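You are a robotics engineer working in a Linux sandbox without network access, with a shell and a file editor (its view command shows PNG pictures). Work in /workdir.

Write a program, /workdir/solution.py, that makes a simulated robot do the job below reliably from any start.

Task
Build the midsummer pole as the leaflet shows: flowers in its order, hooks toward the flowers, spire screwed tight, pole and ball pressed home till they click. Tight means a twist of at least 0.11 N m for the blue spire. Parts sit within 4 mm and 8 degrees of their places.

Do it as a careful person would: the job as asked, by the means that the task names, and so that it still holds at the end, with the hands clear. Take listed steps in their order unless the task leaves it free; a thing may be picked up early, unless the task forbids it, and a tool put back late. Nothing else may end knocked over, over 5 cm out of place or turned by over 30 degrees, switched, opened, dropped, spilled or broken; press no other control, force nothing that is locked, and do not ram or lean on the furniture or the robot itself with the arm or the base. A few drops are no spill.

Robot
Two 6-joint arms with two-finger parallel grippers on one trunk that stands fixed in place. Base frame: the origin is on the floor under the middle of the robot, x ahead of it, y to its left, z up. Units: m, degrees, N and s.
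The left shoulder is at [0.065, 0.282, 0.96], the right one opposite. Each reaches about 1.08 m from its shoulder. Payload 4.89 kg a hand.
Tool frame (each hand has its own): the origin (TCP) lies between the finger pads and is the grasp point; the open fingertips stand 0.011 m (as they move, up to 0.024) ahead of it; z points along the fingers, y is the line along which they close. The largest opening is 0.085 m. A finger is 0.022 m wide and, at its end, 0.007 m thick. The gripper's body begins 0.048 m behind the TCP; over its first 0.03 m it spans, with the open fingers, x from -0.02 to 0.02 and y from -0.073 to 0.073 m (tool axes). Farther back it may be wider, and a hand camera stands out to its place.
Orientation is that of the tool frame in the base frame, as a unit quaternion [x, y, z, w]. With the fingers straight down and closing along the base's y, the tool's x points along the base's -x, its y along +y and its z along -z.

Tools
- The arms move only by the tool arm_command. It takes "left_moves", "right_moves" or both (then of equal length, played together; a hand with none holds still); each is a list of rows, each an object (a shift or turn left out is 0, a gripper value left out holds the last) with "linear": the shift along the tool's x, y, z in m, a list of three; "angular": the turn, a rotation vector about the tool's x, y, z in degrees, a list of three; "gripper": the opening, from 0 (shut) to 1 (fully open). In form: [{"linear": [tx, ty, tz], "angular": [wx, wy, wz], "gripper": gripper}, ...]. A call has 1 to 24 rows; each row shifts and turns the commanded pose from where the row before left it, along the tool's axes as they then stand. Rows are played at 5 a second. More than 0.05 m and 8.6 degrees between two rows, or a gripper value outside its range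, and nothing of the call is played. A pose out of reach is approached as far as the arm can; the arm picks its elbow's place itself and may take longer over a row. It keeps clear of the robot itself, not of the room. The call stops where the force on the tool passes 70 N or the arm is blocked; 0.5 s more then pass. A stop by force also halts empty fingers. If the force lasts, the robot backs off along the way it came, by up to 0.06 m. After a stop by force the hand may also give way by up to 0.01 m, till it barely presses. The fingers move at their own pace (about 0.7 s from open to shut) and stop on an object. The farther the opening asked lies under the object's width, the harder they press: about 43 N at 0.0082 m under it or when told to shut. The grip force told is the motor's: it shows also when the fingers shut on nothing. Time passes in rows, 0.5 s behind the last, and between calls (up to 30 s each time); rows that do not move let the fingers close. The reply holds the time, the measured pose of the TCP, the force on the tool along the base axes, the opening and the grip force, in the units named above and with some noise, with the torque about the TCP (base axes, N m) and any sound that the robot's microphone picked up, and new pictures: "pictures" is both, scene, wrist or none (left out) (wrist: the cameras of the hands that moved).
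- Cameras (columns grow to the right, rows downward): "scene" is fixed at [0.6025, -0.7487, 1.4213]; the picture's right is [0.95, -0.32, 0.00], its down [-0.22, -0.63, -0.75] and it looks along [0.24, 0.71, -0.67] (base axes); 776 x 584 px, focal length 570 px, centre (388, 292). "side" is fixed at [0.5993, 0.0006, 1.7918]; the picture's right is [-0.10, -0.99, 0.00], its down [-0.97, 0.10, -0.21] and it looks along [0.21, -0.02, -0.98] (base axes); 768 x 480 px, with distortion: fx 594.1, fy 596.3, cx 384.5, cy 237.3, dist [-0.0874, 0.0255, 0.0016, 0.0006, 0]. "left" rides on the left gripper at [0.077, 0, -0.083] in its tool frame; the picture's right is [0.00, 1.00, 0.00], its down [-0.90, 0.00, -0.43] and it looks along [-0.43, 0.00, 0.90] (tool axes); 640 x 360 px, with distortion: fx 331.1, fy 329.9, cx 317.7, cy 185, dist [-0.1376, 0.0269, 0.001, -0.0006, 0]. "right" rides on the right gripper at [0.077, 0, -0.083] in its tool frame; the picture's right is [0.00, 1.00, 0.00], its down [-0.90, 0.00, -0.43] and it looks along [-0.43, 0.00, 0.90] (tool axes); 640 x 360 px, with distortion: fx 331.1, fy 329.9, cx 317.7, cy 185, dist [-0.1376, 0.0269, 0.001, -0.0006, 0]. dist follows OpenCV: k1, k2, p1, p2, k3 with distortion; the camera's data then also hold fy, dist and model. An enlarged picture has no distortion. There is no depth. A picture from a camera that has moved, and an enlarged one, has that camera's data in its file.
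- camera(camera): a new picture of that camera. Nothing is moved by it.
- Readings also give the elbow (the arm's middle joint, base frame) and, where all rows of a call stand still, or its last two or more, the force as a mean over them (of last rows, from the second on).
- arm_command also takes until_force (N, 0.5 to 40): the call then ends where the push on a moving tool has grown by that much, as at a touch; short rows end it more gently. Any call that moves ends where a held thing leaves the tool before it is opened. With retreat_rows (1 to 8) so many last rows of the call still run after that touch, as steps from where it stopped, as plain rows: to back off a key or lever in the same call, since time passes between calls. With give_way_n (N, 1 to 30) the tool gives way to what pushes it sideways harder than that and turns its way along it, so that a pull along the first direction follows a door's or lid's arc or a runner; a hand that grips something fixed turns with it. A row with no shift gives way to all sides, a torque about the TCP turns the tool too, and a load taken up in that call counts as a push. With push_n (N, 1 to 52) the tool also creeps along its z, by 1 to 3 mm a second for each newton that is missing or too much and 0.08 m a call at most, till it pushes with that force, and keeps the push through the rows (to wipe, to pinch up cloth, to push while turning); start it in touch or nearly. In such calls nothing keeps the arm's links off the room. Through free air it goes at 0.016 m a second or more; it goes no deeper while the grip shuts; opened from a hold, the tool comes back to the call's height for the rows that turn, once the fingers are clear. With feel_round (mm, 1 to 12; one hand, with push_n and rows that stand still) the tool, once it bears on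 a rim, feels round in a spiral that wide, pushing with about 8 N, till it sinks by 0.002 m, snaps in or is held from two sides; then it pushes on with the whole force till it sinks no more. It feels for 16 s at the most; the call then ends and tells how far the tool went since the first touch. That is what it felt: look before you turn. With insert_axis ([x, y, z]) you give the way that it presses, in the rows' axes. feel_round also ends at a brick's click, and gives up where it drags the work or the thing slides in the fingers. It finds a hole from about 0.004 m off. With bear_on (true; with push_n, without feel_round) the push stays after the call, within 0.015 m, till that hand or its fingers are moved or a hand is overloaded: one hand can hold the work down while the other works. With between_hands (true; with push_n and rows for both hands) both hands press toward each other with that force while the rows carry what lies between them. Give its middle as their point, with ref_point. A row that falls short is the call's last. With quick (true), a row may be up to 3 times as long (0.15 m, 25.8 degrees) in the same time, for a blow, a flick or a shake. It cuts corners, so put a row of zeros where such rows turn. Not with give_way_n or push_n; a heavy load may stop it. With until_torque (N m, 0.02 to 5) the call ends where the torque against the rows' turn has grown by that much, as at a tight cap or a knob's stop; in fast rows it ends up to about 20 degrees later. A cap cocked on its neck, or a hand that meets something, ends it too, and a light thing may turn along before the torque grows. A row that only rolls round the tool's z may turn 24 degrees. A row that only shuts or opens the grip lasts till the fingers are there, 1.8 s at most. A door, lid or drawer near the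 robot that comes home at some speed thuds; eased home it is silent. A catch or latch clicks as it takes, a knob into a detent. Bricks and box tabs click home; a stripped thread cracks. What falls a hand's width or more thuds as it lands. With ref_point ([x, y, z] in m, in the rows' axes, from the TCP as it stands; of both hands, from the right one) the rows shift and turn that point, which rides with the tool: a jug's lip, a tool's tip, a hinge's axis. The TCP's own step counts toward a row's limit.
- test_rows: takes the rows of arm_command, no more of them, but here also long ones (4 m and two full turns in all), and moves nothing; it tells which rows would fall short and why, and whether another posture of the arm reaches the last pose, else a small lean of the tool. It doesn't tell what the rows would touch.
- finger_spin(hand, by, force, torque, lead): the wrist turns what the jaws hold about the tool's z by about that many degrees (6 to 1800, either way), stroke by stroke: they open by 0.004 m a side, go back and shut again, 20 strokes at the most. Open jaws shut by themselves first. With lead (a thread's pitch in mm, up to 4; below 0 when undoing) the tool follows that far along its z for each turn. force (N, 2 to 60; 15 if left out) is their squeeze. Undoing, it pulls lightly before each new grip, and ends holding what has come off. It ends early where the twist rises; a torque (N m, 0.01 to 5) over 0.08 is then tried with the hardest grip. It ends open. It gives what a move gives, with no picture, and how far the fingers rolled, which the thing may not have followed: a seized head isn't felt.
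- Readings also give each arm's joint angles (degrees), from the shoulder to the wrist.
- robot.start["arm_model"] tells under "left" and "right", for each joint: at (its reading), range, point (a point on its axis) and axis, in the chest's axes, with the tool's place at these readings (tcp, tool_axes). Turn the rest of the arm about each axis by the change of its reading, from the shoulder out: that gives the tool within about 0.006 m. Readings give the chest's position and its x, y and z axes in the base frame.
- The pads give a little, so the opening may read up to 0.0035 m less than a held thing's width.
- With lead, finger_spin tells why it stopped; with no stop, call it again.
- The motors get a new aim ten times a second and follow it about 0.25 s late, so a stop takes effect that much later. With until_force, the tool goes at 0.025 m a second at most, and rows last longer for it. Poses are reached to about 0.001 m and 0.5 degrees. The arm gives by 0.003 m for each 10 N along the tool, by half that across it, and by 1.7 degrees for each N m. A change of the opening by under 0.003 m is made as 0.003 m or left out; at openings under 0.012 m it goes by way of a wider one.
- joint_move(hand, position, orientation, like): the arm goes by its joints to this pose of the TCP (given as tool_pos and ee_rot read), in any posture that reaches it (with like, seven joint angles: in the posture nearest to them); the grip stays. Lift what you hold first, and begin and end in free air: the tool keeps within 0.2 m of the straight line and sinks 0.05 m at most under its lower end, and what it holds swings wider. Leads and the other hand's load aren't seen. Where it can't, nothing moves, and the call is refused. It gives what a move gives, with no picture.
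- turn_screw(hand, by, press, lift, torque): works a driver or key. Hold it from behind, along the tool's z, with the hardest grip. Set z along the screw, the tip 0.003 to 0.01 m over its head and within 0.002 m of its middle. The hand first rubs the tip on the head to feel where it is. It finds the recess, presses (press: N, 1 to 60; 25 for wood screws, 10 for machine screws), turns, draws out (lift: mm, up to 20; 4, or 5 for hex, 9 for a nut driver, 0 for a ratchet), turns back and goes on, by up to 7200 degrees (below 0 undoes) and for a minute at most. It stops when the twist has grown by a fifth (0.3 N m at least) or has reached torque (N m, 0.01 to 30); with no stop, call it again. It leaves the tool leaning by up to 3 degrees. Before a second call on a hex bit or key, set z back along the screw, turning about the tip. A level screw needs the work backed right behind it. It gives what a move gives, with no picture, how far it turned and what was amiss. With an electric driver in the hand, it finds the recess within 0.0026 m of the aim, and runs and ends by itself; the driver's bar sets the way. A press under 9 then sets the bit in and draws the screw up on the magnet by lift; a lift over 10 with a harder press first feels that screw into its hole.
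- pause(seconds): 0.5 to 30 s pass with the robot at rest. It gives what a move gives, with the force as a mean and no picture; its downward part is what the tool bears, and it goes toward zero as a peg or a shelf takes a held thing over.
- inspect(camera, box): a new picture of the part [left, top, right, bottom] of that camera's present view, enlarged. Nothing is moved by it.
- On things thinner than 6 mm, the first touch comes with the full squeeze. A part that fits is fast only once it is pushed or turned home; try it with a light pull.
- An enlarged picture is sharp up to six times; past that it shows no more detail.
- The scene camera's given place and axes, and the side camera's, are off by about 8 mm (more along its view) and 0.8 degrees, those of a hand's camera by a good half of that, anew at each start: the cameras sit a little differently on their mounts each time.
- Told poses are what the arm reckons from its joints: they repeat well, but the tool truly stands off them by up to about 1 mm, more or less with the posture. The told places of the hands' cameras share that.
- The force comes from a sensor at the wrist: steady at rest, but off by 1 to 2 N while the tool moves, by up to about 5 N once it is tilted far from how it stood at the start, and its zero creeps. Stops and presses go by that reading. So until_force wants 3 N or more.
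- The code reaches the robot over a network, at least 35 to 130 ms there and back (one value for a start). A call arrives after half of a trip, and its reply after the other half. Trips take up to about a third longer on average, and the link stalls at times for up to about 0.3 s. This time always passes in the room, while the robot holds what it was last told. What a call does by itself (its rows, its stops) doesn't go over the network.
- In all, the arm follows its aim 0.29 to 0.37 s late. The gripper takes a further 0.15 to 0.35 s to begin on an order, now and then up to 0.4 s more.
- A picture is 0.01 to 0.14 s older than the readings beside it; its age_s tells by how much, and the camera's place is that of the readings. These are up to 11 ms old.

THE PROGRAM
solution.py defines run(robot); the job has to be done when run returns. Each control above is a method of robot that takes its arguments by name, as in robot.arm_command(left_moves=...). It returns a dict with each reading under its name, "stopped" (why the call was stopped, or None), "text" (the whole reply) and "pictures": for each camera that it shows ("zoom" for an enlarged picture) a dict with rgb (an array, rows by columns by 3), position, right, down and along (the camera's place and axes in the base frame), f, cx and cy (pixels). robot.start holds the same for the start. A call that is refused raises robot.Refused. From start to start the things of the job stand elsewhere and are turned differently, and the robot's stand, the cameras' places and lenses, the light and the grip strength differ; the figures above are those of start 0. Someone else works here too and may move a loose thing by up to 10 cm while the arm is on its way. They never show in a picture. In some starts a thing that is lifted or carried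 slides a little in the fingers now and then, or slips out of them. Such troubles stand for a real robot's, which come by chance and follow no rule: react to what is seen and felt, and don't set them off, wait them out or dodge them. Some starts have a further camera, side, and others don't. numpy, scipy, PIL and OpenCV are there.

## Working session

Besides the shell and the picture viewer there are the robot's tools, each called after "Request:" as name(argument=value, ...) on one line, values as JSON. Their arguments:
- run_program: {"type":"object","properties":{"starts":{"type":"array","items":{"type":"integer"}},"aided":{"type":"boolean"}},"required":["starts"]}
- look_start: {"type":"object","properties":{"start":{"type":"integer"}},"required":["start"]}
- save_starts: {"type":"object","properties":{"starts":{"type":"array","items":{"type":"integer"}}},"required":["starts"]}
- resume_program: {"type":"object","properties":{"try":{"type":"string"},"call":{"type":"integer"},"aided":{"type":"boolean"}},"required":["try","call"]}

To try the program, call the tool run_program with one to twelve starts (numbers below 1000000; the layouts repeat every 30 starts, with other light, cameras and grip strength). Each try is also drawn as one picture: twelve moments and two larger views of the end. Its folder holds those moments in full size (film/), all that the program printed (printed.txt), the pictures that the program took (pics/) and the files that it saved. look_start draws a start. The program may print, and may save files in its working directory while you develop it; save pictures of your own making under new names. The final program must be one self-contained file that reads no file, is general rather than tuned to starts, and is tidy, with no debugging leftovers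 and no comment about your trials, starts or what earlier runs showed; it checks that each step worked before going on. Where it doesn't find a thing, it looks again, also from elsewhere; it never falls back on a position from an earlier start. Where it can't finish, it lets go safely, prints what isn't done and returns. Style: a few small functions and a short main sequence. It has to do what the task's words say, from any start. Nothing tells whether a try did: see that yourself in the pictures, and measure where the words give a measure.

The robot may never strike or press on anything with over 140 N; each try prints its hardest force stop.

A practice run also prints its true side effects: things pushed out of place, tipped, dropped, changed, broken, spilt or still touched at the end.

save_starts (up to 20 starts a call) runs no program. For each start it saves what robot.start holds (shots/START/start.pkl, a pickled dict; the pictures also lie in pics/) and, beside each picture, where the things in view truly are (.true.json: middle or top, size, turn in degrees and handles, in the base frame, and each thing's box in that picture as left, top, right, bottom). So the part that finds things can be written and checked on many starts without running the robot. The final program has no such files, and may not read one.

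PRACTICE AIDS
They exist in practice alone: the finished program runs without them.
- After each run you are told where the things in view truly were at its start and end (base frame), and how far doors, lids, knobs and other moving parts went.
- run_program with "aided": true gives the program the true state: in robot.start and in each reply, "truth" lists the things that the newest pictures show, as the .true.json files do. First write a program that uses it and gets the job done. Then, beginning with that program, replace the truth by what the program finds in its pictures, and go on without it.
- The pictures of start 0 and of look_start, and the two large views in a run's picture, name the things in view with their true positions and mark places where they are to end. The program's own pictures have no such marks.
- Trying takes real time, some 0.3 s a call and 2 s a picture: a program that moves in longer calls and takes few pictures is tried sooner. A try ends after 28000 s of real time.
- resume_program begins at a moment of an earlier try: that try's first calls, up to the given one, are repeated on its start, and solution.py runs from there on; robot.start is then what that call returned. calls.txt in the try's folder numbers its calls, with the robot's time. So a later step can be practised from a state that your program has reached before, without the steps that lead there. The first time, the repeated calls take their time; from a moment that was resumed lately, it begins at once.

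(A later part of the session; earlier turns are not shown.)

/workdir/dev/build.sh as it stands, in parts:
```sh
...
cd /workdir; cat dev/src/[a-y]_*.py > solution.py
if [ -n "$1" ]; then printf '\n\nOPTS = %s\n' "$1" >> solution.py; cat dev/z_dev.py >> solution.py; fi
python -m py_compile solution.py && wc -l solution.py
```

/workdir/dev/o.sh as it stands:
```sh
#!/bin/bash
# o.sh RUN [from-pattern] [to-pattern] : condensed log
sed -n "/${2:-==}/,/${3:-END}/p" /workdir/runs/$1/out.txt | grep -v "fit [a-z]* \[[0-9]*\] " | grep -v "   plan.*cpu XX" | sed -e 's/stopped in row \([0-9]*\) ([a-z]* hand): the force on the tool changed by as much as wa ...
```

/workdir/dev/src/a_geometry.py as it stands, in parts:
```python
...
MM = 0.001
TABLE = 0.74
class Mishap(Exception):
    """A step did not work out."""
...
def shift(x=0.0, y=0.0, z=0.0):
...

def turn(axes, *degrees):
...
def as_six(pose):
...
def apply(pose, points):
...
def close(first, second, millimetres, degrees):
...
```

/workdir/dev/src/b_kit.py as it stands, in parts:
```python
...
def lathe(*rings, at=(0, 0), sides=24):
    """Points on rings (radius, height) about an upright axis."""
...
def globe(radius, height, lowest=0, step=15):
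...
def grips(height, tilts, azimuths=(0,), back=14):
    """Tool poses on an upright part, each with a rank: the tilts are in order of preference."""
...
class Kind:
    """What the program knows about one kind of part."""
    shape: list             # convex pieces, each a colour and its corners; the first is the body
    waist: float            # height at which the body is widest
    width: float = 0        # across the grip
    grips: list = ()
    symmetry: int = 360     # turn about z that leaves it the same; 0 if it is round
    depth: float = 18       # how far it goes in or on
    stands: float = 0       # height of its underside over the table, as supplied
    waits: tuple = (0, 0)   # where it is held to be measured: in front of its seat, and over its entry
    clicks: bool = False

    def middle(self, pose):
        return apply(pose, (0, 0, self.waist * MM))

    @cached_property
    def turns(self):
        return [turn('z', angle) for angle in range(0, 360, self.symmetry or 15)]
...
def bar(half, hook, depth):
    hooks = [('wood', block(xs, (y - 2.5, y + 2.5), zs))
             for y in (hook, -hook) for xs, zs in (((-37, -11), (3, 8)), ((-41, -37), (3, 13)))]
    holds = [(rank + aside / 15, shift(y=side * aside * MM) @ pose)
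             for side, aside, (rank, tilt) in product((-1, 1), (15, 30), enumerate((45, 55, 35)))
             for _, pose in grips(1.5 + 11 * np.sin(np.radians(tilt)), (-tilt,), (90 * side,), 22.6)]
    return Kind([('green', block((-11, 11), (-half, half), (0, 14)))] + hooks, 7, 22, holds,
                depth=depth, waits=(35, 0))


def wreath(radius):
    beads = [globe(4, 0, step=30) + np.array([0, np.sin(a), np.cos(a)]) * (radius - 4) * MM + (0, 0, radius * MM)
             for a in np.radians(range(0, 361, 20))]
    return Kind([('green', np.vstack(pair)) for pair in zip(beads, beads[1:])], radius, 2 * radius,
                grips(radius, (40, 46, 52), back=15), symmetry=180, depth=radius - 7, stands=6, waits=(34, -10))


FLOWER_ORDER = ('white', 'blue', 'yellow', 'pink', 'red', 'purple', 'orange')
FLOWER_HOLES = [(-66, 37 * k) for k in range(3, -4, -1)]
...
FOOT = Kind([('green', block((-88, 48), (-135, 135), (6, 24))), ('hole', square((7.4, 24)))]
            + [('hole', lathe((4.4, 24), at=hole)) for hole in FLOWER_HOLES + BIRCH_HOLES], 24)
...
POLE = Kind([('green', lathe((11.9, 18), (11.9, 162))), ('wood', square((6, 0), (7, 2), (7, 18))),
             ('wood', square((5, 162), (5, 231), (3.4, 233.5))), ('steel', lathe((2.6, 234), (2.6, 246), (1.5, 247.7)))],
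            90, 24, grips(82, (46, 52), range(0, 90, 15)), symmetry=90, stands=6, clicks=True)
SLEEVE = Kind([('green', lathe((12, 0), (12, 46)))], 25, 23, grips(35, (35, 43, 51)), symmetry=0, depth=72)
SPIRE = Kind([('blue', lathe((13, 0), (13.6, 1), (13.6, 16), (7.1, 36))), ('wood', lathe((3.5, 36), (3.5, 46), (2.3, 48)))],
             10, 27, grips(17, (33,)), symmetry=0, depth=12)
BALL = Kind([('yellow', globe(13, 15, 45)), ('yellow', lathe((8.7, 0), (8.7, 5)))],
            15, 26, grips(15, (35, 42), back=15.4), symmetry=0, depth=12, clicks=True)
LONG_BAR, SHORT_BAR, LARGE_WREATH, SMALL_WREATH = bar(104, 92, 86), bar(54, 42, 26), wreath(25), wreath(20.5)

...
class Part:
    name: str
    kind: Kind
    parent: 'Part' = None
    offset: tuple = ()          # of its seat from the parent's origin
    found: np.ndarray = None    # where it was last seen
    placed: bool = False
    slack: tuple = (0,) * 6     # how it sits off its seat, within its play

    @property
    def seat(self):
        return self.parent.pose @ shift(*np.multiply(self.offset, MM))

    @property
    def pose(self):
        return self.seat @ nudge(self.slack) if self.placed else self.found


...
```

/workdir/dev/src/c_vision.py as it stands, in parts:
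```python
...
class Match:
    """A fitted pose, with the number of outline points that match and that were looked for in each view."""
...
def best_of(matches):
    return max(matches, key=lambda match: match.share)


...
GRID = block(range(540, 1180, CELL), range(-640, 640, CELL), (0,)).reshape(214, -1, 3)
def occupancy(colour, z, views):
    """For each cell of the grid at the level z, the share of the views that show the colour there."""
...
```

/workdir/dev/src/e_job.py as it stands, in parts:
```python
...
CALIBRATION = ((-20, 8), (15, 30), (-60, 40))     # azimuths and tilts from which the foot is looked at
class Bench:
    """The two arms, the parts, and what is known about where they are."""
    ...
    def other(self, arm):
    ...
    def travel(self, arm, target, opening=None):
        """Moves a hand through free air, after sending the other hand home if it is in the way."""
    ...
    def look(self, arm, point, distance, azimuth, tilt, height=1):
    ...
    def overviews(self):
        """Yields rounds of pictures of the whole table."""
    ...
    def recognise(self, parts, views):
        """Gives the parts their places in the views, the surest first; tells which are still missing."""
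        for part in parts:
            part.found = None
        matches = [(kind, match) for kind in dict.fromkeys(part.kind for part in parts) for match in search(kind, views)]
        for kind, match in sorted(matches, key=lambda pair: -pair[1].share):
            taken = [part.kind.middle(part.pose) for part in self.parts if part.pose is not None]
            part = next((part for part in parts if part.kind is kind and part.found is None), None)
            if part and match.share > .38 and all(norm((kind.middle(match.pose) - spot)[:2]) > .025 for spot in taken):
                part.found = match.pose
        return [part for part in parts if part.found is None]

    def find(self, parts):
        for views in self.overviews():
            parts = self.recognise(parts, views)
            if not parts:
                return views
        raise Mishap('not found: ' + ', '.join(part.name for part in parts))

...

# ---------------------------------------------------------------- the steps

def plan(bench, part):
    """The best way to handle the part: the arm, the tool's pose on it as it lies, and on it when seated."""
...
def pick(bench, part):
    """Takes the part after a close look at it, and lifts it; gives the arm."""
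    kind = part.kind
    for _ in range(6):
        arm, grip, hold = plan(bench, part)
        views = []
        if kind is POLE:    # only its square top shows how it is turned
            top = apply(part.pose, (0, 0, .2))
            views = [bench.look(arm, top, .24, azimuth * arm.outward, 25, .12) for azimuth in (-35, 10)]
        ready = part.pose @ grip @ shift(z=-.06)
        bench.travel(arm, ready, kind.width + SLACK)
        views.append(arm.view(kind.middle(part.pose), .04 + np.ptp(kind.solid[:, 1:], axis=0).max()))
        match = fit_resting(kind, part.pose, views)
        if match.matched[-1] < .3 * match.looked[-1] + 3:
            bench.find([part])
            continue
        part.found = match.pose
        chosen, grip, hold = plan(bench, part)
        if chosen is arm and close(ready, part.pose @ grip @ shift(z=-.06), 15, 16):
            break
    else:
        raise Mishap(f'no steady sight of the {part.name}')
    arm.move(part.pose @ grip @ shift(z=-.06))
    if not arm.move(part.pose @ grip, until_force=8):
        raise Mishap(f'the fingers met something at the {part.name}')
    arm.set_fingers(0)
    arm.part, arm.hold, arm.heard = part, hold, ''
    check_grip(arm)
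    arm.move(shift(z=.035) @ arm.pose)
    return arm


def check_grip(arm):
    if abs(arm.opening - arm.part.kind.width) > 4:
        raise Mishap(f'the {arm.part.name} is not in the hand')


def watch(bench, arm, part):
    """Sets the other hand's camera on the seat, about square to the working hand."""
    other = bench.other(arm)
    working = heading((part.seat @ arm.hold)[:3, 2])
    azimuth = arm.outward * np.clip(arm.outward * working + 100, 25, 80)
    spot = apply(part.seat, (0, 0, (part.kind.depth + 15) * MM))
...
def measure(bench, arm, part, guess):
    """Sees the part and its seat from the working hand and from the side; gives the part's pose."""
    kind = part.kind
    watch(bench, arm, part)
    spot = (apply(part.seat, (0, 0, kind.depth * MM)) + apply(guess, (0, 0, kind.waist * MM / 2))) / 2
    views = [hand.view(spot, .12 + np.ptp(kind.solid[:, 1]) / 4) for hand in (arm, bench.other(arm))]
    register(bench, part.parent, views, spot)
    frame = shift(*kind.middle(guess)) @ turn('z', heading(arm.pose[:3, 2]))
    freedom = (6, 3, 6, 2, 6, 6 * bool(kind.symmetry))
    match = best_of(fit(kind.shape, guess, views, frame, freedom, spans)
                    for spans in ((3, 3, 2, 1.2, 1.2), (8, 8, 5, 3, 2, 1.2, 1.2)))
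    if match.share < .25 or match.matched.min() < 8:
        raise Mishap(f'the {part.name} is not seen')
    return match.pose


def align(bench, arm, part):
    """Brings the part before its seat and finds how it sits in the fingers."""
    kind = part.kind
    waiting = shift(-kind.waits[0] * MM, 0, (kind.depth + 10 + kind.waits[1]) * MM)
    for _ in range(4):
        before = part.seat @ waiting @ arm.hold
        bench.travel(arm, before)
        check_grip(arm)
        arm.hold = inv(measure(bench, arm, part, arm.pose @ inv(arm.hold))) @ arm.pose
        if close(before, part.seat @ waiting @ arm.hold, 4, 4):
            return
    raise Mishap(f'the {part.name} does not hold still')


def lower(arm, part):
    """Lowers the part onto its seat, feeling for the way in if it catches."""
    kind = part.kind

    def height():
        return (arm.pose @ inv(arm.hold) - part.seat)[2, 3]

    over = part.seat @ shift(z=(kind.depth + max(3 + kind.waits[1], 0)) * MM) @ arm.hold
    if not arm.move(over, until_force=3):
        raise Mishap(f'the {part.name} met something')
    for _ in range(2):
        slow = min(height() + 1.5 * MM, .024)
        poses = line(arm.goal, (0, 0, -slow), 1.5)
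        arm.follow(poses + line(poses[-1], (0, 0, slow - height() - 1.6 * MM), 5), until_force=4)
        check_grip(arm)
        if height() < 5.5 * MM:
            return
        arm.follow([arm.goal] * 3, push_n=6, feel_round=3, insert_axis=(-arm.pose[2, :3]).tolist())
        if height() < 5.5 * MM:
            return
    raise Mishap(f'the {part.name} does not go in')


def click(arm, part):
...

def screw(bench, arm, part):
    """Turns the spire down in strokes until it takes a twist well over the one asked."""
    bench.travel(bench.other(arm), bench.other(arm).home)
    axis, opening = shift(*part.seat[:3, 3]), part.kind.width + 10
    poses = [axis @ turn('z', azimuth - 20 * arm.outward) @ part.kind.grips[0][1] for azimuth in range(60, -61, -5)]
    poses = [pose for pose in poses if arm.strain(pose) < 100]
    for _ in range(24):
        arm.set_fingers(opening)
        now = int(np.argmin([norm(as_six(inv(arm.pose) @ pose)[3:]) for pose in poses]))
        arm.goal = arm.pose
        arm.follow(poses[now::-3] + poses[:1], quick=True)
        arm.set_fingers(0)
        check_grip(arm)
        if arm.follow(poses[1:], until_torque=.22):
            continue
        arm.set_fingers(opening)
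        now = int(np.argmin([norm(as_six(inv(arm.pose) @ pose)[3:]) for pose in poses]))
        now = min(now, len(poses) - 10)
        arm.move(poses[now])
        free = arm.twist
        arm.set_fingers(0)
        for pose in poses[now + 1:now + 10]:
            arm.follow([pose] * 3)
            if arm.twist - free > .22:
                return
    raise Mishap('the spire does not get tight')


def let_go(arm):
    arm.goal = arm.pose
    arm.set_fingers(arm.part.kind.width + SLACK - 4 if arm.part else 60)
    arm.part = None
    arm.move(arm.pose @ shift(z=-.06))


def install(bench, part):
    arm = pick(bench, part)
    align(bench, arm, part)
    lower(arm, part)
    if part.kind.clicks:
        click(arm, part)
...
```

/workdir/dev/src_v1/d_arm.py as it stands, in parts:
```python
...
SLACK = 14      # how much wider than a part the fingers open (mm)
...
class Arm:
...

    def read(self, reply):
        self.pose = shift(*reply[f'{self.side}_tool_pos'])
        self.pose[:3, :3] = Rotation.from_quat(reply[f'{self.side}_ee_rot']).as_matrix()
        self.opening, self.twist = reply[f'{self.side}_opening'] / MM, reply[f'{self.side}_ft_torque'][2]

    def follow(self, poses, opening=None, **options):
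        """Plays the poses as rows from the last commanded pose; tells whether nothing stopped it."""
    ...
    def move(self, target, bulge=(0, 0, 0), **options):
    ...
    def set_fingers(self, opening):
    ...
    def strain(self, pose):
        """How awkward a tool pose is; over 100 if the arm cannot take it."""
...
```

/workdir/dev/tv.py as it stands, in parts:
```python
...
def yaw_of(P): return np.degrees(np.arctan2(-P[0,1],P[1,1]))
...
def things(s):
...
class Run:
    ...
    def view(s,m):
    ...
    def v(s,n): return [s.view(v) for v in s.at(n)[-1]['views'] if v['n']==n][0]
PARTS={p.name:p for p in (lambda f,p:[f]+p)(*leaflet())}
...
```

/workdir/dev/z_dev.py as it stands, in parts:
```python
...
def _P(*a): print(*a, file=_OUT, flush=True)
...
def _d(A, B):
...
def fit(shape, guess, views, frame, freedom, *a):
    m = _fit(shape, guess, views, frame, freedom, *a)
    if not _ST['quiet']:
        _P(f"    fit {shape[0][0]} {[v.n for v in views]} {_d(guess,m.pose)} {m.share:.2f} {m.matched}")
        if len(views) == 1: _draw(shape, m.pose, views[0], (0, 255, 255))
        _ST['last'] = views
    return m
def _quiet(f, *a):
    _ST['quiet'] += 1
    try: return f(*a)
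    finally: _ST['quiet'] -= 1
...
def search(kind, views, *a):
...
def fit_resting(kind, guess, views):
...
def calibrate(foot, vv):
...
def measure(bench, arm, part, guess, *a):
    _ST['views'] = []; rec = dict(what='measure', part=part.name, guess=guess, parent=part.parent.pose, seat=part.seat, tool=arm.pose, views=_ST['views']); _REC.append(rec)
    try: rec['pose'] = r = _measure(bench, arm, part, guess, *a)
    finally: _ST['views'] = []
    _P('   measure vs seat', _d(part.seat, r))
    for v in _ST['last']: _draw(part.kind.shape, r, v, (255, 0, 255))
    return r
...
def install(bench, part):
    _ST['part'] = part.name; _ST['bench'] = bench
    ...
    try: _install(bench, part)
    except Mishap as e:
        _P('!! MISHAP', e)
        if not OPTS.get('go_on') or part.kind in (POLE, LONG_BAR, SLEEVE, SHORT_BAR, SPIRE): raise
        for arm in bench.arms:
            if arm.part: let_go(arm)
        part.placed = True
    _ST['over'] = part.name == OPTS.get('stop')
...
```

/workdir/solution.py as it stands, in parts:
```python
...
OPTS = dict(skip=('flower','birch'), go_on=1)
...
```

```bash
cd /workdir; dev/o.sh 024_start4 "== large left" "END" | grep -v "^ [0-9]* t=" | cut -c1-150; echo; dev/o.sh 024_start3 "==" "END" | grep "==\|measure vs\|mishap" | cut -c1-150
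```

```text
== large left wreath after call 177 t=402.1
 plan left -5/46 > -5/46 cpu 0.0
 rest [179] [0.9 0.5 0. ] [-0. -0. -3.5] 0.35 [88]
 plan left -8/40 > -5/40 cpu 0.0
 fit green [186, 187] [-0.4 0.2 -0. ] [ 0. 0. -0.2] 0.61 [116 90]
 fit green [186, 187] [ 0.5 0.4 -0. ] [-0.1 -0.1 0.4] 0.44 [124 76]
 fit green [186, 187] [ 0.7 0.5 -0. ] [ 0.1 -0.3 0.4] 0.41 [119 71]
 measure vs seat [-33.1 3.6 19.1] [-0.4 -0.3 0.8]
 fit green [192, 193] [-0. -0.2 -0. ] [ 0. -0. 0.] 0.51 [80 91]
 fit green [192, 193] [ 0.8 0.2 -1.1] [-0.1 -0.4 -0. ] 0.44 [102 75]
 fit green [192, 193] [-1. 0.4 -1.3] [-0.2 0.7 4.8] 0.50 [112 88]
 measure vs seat [-1. 0.6 -1.3] [-0.2 0.7 4.8]
== large right wreath after call 193 t=429.6
 plan left -3/40 > -5/40 cpu 0.0
 rest [195] [ 1.4 -0.4 0. ] [-0. -0. -3.] 0.42 [102]
 plan left -6/40 > -5/40 cpu 0.0
 fit green [203, 204] [ 0.4 1.4 -0. ] [-0. -0. 0.1] 0.60 [ 87 171]
 fit green [203, 204] [0. 0.1 0.6] [ 0.1 -0.9 1.2] 0.44 [136 63]
 fit green [203, 204] [0.2 0.3 0.7] [-0. -2.1 -0.5] 0.42 [127 47]
 measure vs seat [-35.1 2.7 19.7] [ 0.1 -1.1 1. ]
 fit green [209, 210] [ 0. -0.2 -0. ] [-0. 0. -0.] 0.65 [103 136]
 fit green [209, 210] [-0.3 -0.4 -0.5] [-0.2 -0.2 1.1] 0.42 [88 79]
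 fit green [209, 210] [-0.9 -0.7 -0.1] [ 0.1 -0.2 2.9] 0.48 [99 93]
 measure vs seat [-0.9 -0.5 -0.1] [ 0.1 -0.2 2.9]
== small left wreath after call 210 t=462.1
 plan left -4/40 > -3/40 cpu 0.0
 rest [212] [2.3 0.5 0. ] [ 0. -0. 0.3] 0.45 [93]
 plan left -4/52 > -3/52 cpu 0.0
 fit green [219, 220] [ 0. -0.6 -0. ] [ 0. -0. -0.7] 0.57 [ 68 141]
 fit green [219, 220] [-1.3 0.4 -0. ] [-0. -1.1 -0.9] 0.50 [122 40]
 fit green [219, 220] [-5.4 0.7 1.2] [0.5 5.2 1.2] 0.59 [146 32]
 measure vs seat [-39.2 2.1 15.4] [0.3 5.6 1.6]
 fit green [222, 223] [ 0. -0.2 -0. ] [ 0. -0. 0.] 0.51 [ 45 143]
 fit green [222, 223] [-1.5 -0.5 -0.5] [-0.1 1.7 1.8] 0.61 [160 36]
 fit green [222, 223] [-1.6 -0.4 -0.4] [-0. 2. 1.5] 0.59 [158 35]
 measure vs seat [-34.9 2.6 12.9] [0.1 1.6 2.1]
 fit green [228, 229] [ 0. 0.1 -0. ] [ 0. -0. 0.] 0.57 [ 92 135]
 fit green [228, 229] [-1.2 0.3 0.3] [ 0.3 2.5 -3. ] 0.58 [117 91]
 fit green [228, 229] [-1.2 -0. 0.6] [ 0.4 2.2 -2.7] 0.57 [112 93]
 measure vs seat [-1.2 0.2 0.3] [ 0.3 2.5 -3.1]
== small right wreath after call 229 t=489.3
 plan left -4/40 > -3/40 cpu 0.0
 rest [231] [2.5 0.1 0. ] [ 0. -0. 0.9] 0.48 [99]
 plan left -3/40 > -3/40 cpu 0.0
 fit green [239, 240] [-0.1 -0.8 -0. ] [-0. -0. -0.1] 0.55 [148 131]
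 fit green [239, 240] [-2.4 0.6 0.6] [-0.1 0. -0.5] 0.51 [132 40]
 fit green [239, 240] [-1.7 0.7 0.6] [-0. -1.3 0. ] 0.50 [129 40]
 measure vs seat [-36.4 3.8 13.3] [ 0. 0.3 -0.4]
! mishap: the small right wreath met something
!! MISHAP the small right wreath met something
END t=525.6 real=1104

== pole after call 26 t=45.1
 measure vs seat [-0.6 -1.2 29. ] [-0.5 -0.1 -0.6]
== long bar after call 45 t=95.8
 measure vs seat [-37.3 -4.3 96.9] [ 0.4 0.2 -2.4]
 measure vs seat [0. 0.5 0.2] [-0.4 2.4 -1.2]
== sleeve after call 63 t=131.3
 measure vs seat [ 1.5 0. 83.4] [ 1.1 -0.2 -0.2]
 measure vs seat [ 0.1 -0.8 -0.1] [-0. 0.5 -0.2]
== short bar after call 81 t=167.6
 measure vs seat [-36.6 -4.8 36.1] [0.2 1. 0.2]
 measure vs seat [0.1 0.6 0.4] [-0.2 0.6 -0.1]
== spire after call 99 t=202.6
 measure vs seat [-1.8 1.6 22.8] [ 0. -0.1 0.6]
 measure vs seat [-0.3 0.1 -0.3] [-0.3 0.9 0.4]
== ball after call 231 t=449.9
 measure vs seat [-1.1 1.9 21.8] [-0. 0.2 0.1]
== large left wreath after call 247 t=484.1
 measure vs seat [-42. -3.4 19.6] [-0.9 7.7 8.9]
 measure vs seat [-36.6 -4.3 18.4] [0.3 2.6 2.1]
 measure vs seat [1.6 1.3 0.3] [-0. 0.5 -8. ]
! mishap: the large left wreath is not in its place
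== large right wreath after call 266 t=513.6
! mishap: the left arm was stopped on its way
== small left wreath after call 276 t=534.7
 measure vs seat [-38.1 -5.4 14.8] [-0.3 3.1 1.1]
 measure vs seat [-0.6 0.6 0.4] [-0.1 0.2 3.7]
== small right wreath after call 292 t=560.9
 measure vs seat [-36.5 -3. 13.8] [ 0.2 -0. -0.9]
 measure vs seat [ 0.2 -0.4 0.3] [0.1 0.2 2.4]
```

```bash
cd /workdir/dev; python - <<'E'
import re
s=open('src/b_kit.py').read()
old=s[s.index("def wreath(radius):"):s.index("FLOWER_ORDER =")]
new='''def wreath(radius):
    beads = [globe(4.75, 0, step=30) + np.array([0, np.sin(a), np.cos(a)]) * (radius - 4.2) * MM + (0, 0, radius * MM)
             for a in np.radians(range(0, 361, 20))]
    return Kind([('green', np.vstack(pair)) for pair in zip(beads, beads[1:])], radius, 2 * radius,
                grips(radius, (40, 46, 52), back=15), symmetry=180, depth=radius - 7, stands=6, waits=(34, -10))


'''
s=s.replace(old,new)
s=s.replace("wreath(25), wreath(20.5)","wreath(25.3), wreath(20.4)")
s=s.replace("""BALL = Kind([('yellow', globe(13, 15, 45)), ('yellow', lathe((8.7, 0), (8.7, 5)))],
            15, 26, grips(15, (35, 42), back=15.4)""","""BALL = Kind([('yellow', globe(12.6, 14.1, 45)), ('yellow', lathe((8.6, 0), (8.6, 5)))],
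            14.1, 25.4, grips(14.4, (35, 42), back=15.4)""")
open('src/b_kit.py','w').write(s)
E
export OMP_NUM_THREADS=1; for r in 024_start3 024_start4; do python t6.py $r | grep -i "large\|small\|ball"; done
```

```text
ball 241 parent 0.62 | [-0.36  1.68 23.06] [-2.06 -0.12  0.16] 0.58 [47 18] | [-0.4   1.68 23.06] [-2.09 -0.01  0.17] 0.58 [47 18]
large le 256 parent 0.60 | [-39.1   -2.79  18.34] [-0.71  4.23  3.4 ] 0.71 [247  27] | [-38.87  -2.76  18.31] [-0.64  3.93  3.47] 0.69 [249  25]
large le 259 parent 0.66 | [-29.9   -3.76  17.45] [ 1.16 -5.38 -5.32] 0.64 [219  45] | [-30.31  -3.93  17.45] [ 0.65 -4.91 -5.86] 0.66 [228  44]
large le 265 parent 0.66 | [ 1.11  0.13 -0.95] [ -1.45   0.2  -10.5 ] 0.67 [180 106] | [ 1.05  0.43 -0.94] [ -0.77   0.31 -10.47] 0.67 [177 108]
small le 285 parent 0.51 | [-39.74  -4.22  15.09] [0.09 4.32 1.41] 0.77 [242  23] | [-39.95  -4.21  15.11] [0.2  4.72 1.97] 0.77 [243  23]
small le 291 parent 0.52 | [-0.45  1.16  0.1 ] [ 0.16 -0.6   1.85] 0.71 [180  89] | [-0.44  1.14  0.09] [ 0.11 -0.61  1.83] 0.71 [180  88]
small ri 302 parent 0.40 | [-37.9   -1.98  14.71] [ 1.7   0.4  -0.49] 0.68 [198  26] | [-37.44  -2.33  14.64] [ 0.83 -0.27 -0.03] 0.69 [205  26]
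small ri 308 parent 0.42 | [-0.39  0.35 -0.45] [ 0.52  1.12 -2.65] 0.59 [160  61] | [-0.55  0.18 -0.4 ] [ 0.07  1.23 -2.27] 0.58 [159  62]
ball 174 parent 0.82 | [-1.17 -0.88 23.24] [-0.18  2.58  0.98] 0.43 [41  7] | [-1.24 -0.87 23.21] [-0.33  2.78  0.98] 0.42 [40  7]
large le 186 parent 0.61 | [-34.99   3.87  19.33] [0.14 1.21 3.14] 0.77 [260  80] | [-34.98   3.87  19.33] [0.13 1.21 3.04] 0.77 [254  79]
large le 192 parent 0.51 | [-0.95  0.19 -0.99] [-0.29  0.33  2.3 ] 0.67 [186  97] | [-0.93  0.37 -0.98] [0.22 0.24 2.3 ] 0.67 [184  99]
large ri 203 parent 0.57 | [-36.23   3.94  19.69] [ 1.63 -0.57  1.74] 0.78 [256  82] | [-36.26   3.83  19.69] [ 1.39 -0.51  1.86] 0.79 [256  88]
large ri 209 parent 0.65 | [-1.06  0.66 -0.82] [1.08 0.24 0.28] 0.76 [204 119] | [-1.07  0.42 -0.81] [0.55 0.27 0.26] 0.76 [205 113]
small le 219 parent 0.57 | [-35.67   2.84  14.94] [-1.82 -0.61 -0.07] 0.87 [224  61] | [-35.71   2.94  14.93] [-1.52 -0.56 -0.16] 0.87 [223  57]
small le 222 parent 0.51 | [-31.23   2.91  12.85] [-1.28 -4.27  0.02] 0.76 [235  43] | [-31.14   3.22  12.84] [-0.35 -4.44  0.24] 0.76 [242  48]
small le 228 parent 0.57 | [-0.58  0.25  0.25] [-0.2   0.62 -5.11] 0.81 [198 118] | [-0.71  0.25  0.26] [-0.19  0.77 -4.88] 0.81 [198 116]
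small ri 239 parent 0.51 | [-36.31   3.88  13.05] [ 2.05 -1.04 -0.28] 0.73 [206  37] | [-36.26   3.01  13.04] [-0.48 -1.15 -0.36] 0.74 [204  38]
```

```bash
cd /workdir/dev; cat > t9.py <<'E'
exec(open('/workdir/dev/tv.py').read())
for name in sys.argv[1:]:
    R=Run(name); s=int(name.split('start')[1])
    T=[t for t in things(s%30) if 'wreath' in t['name']]
    for r in R.rec:
        if r['what']!='rest' or 'wreath' not in r['part']: continue
        K=PARTS[r['part']].kind; V=[R.view(m) for m in r['views']]
        m=fit_resting(K,r['guess'],V); t=min(T,key=lambda t:norm(np.array(t['centre'][:2])-m.pose[:2,3]))
        ov=[R.view(m) for m in [q for q in R.rec if q['what']=='search'][-1]['views']]
        m2=fit_resting(K,r['guess'],ov); m3=fit_resting(K,r['guess'],ov+V)
        f=lambda P:f"{(P[:2,3]-t['centre'][:2])*1000} {(yaw_of(P)-t['yaw'])%180-90:.1f}"
        print(name,r['part'][:11],'old ov',f(r['guess']),'old',f(r['pose']),'| new',f(m.pose),f'{m.share:.2f}','| ov',f(m2.pose),f'{m2.share:.2f}','| both',f(m3.pose))
E
OMP_NUM_THREADS=1 python t9.py 024_start3 024_start4
```

```text
024_start3 large left  old ov [-0.48 -0.09] -1.3 old [-0.11  0.62] -4.7 | new [-1.94  0.27] -0.3 0.86 | ov [-1.09 -0.26] -1.3 0.78 | both [-1.13 -0.01] -1.2
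024_start3 large right old ov [-0.53  0.57] -0.7 old [-0.31  1.11] -3.5 | new [-2.01  1.  ] -0.5 0.86 | ov [-1.34  0.26] -1.0 0.68 | both [-1.32  0.67] -0.6
024_start3 small left  old ov [-0.02  0.11] -0.6 old [2.4 0.8] -1.3 | new [0.28 0.78] -0.5 0.88 | ov [-0.31  0.27] -1.7 0.77 | both [-0.12  0.7 ] -1.4
024_start3 small right old ov [ 0.06 -0.26] -0.8 old [2.31 0.13] -0.7 | new [0.24 0.29] -0.5 0.88 | ov [-0.08 -0.29] -0.5 0.74 | both [0.05 0.13] -0.8
024_start4 large left  old ov [-0.23 -0.62] -0.8 old [ 0.71 -0.12] -4.3 | new [-1.43 -0.41] 0.4 0.87 | ov [-1.02 -0.28] -0.7 0.74 | both [-1.07 -0.33] -0.7
024_start4 large right old ov [0.18 0.65] 0.9 old [1.53 0.23] -2.1 | new [-0.33 -0.02] 0.8 0.86 | ov [-0.64  0.04] -0.1 0.67 | both [-0.59  0.04] 0.1
024_start4 small left  old ov [ 0.01 -0.22] -0.3 old [2.29 0.29] 0.0 | new [0.24 0.15] -0.1 0.88 | ov [-0.54  0.15] 0.8 0.66 | both [-0.46  0.15] 0.7
024_start4 small right old ov [-0.61  0.04] 0.1 old [1.89 0.18] 1.0 | new [-0.1  -0.08] 0.2 0.87 | ov [-1.22 -0.15] -0.2 0.59 | both [-1.08 -0.05] -0.3
```

```bash
cd /workdir/dev; cp -r src src_v2; python - <<'E'
s=open('src/e_job.py').read()
old=s[s.index("    def find(self, parts):"):s.index("# ---------------------------------------------------------------- the steps")]
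new='''    def take_stock(self, views):
        """Finds the loose parts and their racks in the views; tells which parts are missing."""
        missing = self.recognise([part for part in self.parts if not part.placed], views)
        wood = np.uint8(occupancy('wood', TABLE + .024, views) > .3)
        self.racks = GRID[::2, ::2][cv2.morphologyEx(wood, cv2.MORPH_OPEN, np.ones((6, 6)))[::2, ::2] > 0] + (0, 0, TABLE + .024)
        for part in self.parts[-4:]:
            if part.pose is not None:
                self.racks[norm(self.racks[:, :2] - part.pose[:2, 3], axis=1) < .07, 2] = TABLE + .008
        return missing

    def find(self, part):
        for views in self.overviews():
            if part not in self.take_stock(views):
                return
        raise Mishap(f'the {part.name} is not found')

    def survey(self):
        """Calibrates the cameras on the foot, then finds the parts."""
        for views in self.overviews():
            foot = best_of(match for view in views for match in search(FOOT, [view]))
            if foot.share > .3:
                break
        else:
            raise Mishap('the foot is not found')
        closer = [[self.look(arm, apply(foot.pose, (-.02, 0, .024)), .32, azimuth * arm.outward, tilt, .22)
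                   for azimuth, tilt in CALIBRATION] for arm in self.arms]
        guess = max(foot.pose, foot.pose @ shift(-.04) @ turn('z', 180),
                    key=lambda pose: sum(fit_resting(FOOT, pose, [view]).share for view in sum(closer, [])))
        mounts, self.foot.found = calibrate(guess, [closer[0] + views[:3], closer[1] + views[3:]])
        for arm, mount in zip(self.arms, mounts):
            arm.mount = mount
        self.take_stock(views)


'''
s=s.replace(old,new)
s=s.replace("""    for _ in range(6):
        arm, grip, hold = plan(bench, part)
        views = []
""","""    for _ in range(6):
        if part.found is None:
            bench.find(part)
        arm, grip, hold = plan(bench, part)
        views = []
""")
s=s.replace("""            bench.find([part])
            continue""","""            part.found = None
            continue""")
s=s.replace("""    if not arm.move(part.pose @ grip, until_force=8):
        raise Mishap(f'the fingers met something at the {part.name}')
    arm.set_fingers(0)
    arm.part, arm.hold, arm.heard = part, hold, ''
    check_grip(arm)
    arm.move(shift(z=.035) @ arm.pose)
    return arm
""","""    if not arm.move(part.pose @ grip, until_force=8):
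        arm.move(ready)
        raise Mishap(f'the fingers met something at the {part.name}')
    arm.set_fingers(0)
    arm.part, arm.hold, arm.heard = part, hold, ''
    check_grip(arm)
    withdraw(arm, part)
    return arm


def withdraw(arm, part):
    \"\"\"Lifts the held part clear of what it rests on, or off its seat.\"\"\"
    kind, off = part.kind, (arm.pose @ inv(arm.hold) - part.seat)[:3, 3]
    if norm(off[:2]) > .015:
        arm.move(shift(z=.045) @ arm.pose)
    else:
        arm.move(shift(z=(kind.depth + kind.waits[1]) * MM - off[2]) @ arm.pose, until_force=12)
        arm.move(shift(*-kind.waits[0] * MM * part.seat[:3, 0]) @ arm.pose, until_force=8)
""")
s=s.replace("""    if abs(arm.opening - arm.part.kind.width) > 4:
        raise""","""    if not arm.holding:
        raise""")
s=s.replace("""    match = best_of(fit(kind.shape, guess, views, frame, freedom, spans)
                    for spans in ((3, 3, 2, 1.2, 1.2), (8, 8, 5, 3, 2, 1.2, 1.2)))
    if match.share < .25 or match.matched.min() < 8:""","""    sags = [shift(z=-sag * MM) for sag in ((0, 7, 14, 21) if arm.part else (0, -7))]
    match = best_of([fit(kind.shape, guess, views, frame, freedom, (3, 3, 2, 1.2, 1.2))]
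                    + [fit(kind.shape, sag @ guess, views, sag @ frame, freedom) for sag in sags])
    if match.share < .25:""")
s=s.replace("(kind.depth + 10 + kind.waits[1]) * MM)","(kind.depth + kind.waits[1]) * MM)")
s=s.replace("(kind.depth + max(3 + kind.waits[1], 0)) * MM) @ arm.hold\n    if not arm.move(over, until_force=3)","(kind.depth + min(kind.waits[1], 3)) * MM) @ arm.hold\n    if not arm.move(over, until_force=5)")
old=s[s.index("def screw(bench, arm, part):"):]
new='''def screw(bench, arm, part):
    """Turns the spire down in strokes until it takes a twist well over the one asked."""
    bench.travel(bench.other(arm), bench.other(arm).home)
    axis, opening = shift(*part.seat[:3, 3]), part.kind.width + 10
    poses = [axis @ turn('z', azimuth - 20 * arm.outward) @ part.kind.grips[0][1] for azimuth in range(60, -61, -5)]
    poses = [pose for pose in poses if arm.strain(pose) < 100]

    def twist_at(step):
        now = int(np.argmin([norm(as_six(inv(arm.goal) @ pose)[3:]) for pose in poses]))
        arm.follow((poses[now:step:-3] or poses[now + 1:step]) + [poses[step]] * 3, quick=step < now)
        return arm.twist

    arm.set_fingers(opening)
    steps = range(0, len(poses), 3)
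    unloaded = np.interp(range(len(poses)), steps, [twist_at(step) for step in steps])
    for _ in range(20):
        step, twist = 0, twist_at(0) - unloaded[0]
        arm.set_fingers(0)
        check_grip(arm)
        while twist < .24 and step < steps[-1]:
            step = min(step + (3 if twist < .08 else 1), steps[-1])
            twist = twist_at(step) - unloaded[step]
        arm.set_fingers(opening)
        if twist + unloaded[step] - arm.twist > .18:
            return
    raise Mishap('the spire does not get tight')


def let_go(arm):
    arm.goal = arm.pose
    arm.set_fingers(arm.part.kind.width + SLACK - 4)
    arm.part = None
    arm.move(arm.pose @ shift(z=-.06))


def mount(bench, part):
    arm = next((arm for arm in bench.arms if arm.part), None) or pick(bench, part)
    align(bench, arm, part)
    lower(arm, part)
    if part.kind.clicks:
        click(arm, part)
    if part.kind is SPIRE:
        screw(bench, arm, part)
    let_go(arm)
    part.found = None
    if not part.kind.clicks:
        part.found = measure(bench, arm, part, part.seat)
        if not close(part.found, part.seat, 3.5, 7):
            raise Mishap(f'the {part.name} is not in its place')
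        part.slack = as_six(inv(part.seat) @ part.found) * (1, 1, 0, 0, 0, 1)
    part.placed = True


def install(bench, part):
    """Mounts the part; after a mishap it draws back and tries again."""
    for _ in range(4):
        try:
            return mount(bench, part)
        except Mishap as trouble:
            print(f'Trying again: {trouble}.')
            for arm in bench.arms:
                if arm.holding:
                    withdraw(arm, part)
                elif arm.part:
                    let_go(arm)
                    part.found = None
    raise Mishap(f'the {part.name} could not be mounted')


def run(robot):
    bench = Bench(robot)
    try:
        bench.survey()
        for part in bench.parts:
            install(bench, part)
    except (Mishap, robot.Refused) as trouble:
        print(f'Stopped: {trouble}. Not done:', ', '.join(part.name for part in bench.parts if not part.placed))
    for arm in bench.arms:
        if arm.part:
            let_go(arm)
        bench.travel(arm, arm.home)
'''
s=s.replace(old,new)
open('src/e_job.py','w').write(s)
s=open('src/b_kit.py').read()
s=s.replace("waits: tuple = (0, 0) ","waits: tuple = (0, 22)").replace("waits=(35, 0)","waits=(35, 20)").replace("waits=(34, -10)","waits=(34, 0)")
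open('src/b_kit.py','w').write(s)
s=open('src/d_arm.py').read()
s=s.replace('''    def read(self, reply):''','''    @property
    def holding(self):
        return self.part is not None and abs(self.opening - self.part.kind.width) < 4

    def read(self, reply):''')
open('src/d_arm.py','w').write(s)
s=open('src/c_vision.py').read()
s=s.replace("return max(matches, key=lambda match: match.share)","return max(matches, key=lambda match: match.share, default=Match(None, np.zeros(1), np.zeros(1)))")
open('src/c_vision.py','w').write(s)
s=open('z_dev.py').read()
s=s.replace("""        if not OPTS.get('go_on') or part.kind in (POLE, LONG_BAR, SLEEVE, SHORT_BAR, SPIRE): raise
        for arm in bench.arms:
            if arm.part: let_go(arm)
        part.placed = True""","""        _r = bench.arms[0].robot.r.camera(camera='scene')['pictures']['scene']['rgb']; _ST['n'] += 1; cv2.imwrite(f"v{_ST['n']:03d}_scene.jpeg", _r[..., ::-1])
        if not OPTS.get('go_on') or part.kind in (POLE, LONG_BAR, SLEEVE, SHORT_BAR, SPIRE): raise
        for arm in bench.arms:
            if arm.part: let_go(arm)
        part.placed = True""")
s=s.replace("""        _P(f"    fit {shape[0][0]} {[v.n for v in views]} {_d(guess,m.pose)} {m.share:.2f} {m.matched}")""","""        _P(f"    fit {shape[0][0]} {[v.n for v in views]} {_d(guess,m.pose)} {m.share:.2f} {m.matched}")""")
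s=s.replace("""    _P('   measure vs seat', _d(part.seat, r))""","""    _P('   measure vs seat', _d(part.seat, r), '| vs guess', _d(guess, r), 'held' if arm.part else 'free', '%.2f' % _ST['best'].share, _ST['best'].matched)""")
s=s.replace("def _quiet(f, *a):","""_best = best_of
def best_of(m): _ST['best'] = r = _best(m); return r
def _quiet(f, *a):""")
open('z_dev.py','w').write(s)
E
sed -i 's/s.tw+=.until_torque. in k/s.tw+=(CUR.kind is SPIRE)/; s/(s.tw>9)\*(s.r\[h+._opening.\]<.03)/(s.tw>60)*(s.r[h+"_opening"]<.03)/' fake.py; OMP_NUM_THREADS=1 python fake.py 0 1 2>&1 | cut -c1-900; ./build.sh "dict(go_on=1)"
```

```text
0 sim 670 cpu 13 set() survey g30 | white :l -10/30>4/30 g12 | blue f:l -25/30>-71/30 g6 | yellow:l -25/30>-71/30 g6 | pink f:l -25/30>-71/30 g6 | red fl:l -25/30>-71/30 g6 | purple:l -25/30>-71/30 g6 | orange:l -25/38>-71/38 g4 | left b:r 4/35>19/35 g14 | right :r 4/35>4/35 g7 | pole:r 4/46>4/46 g24 | long b:r 89/55^>94/55^ g6 | sleeve:r -3/35>19/35 g5 | short :r 88/55^>94/55^ g2 | spire:r 15/33>64/33 g1 | ball:r 30/35>19/35 g2 | large :l 3/52>4/52 g2 | large :l 3/40>4/40 g1 | small :l 3/40>4/40 g1 | small :l 3/52>4/52 g1
1 sim 676 cpu 13 set() survey g30 | white :l 4/30>-21/30 g11 | blue f:l 4/30>-81/30 g6 | yellow:l 4/30>-81/30 g6 | pink f:l 4/30>-81/30 g6 | red fl:l 4/30>-81/30 g6 | purple:l 4/30>-81/30 g6 | orange:l 4/30>-81/30 g6 | left b:r -1/35>24/35 g17 | right :r -1/35>9/35 g18 | pole:r 14/46>-6/46 g22 | long b:r 89/45^>84/45^ g6 | sleeve:r -14/35>9/35 g5 | short :r 95/45^>84/45^ g6 | spire:r 15/33>69/33 g1 | ball:l -15/35>-21/35 g2 | large :l -4/40>-6/40 g1 | large :l -4/40>-6/40 g1 | small :l -4/40>-6/40 g1 | small :l -4/40>-6/40 g1
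1080 solution.py
```

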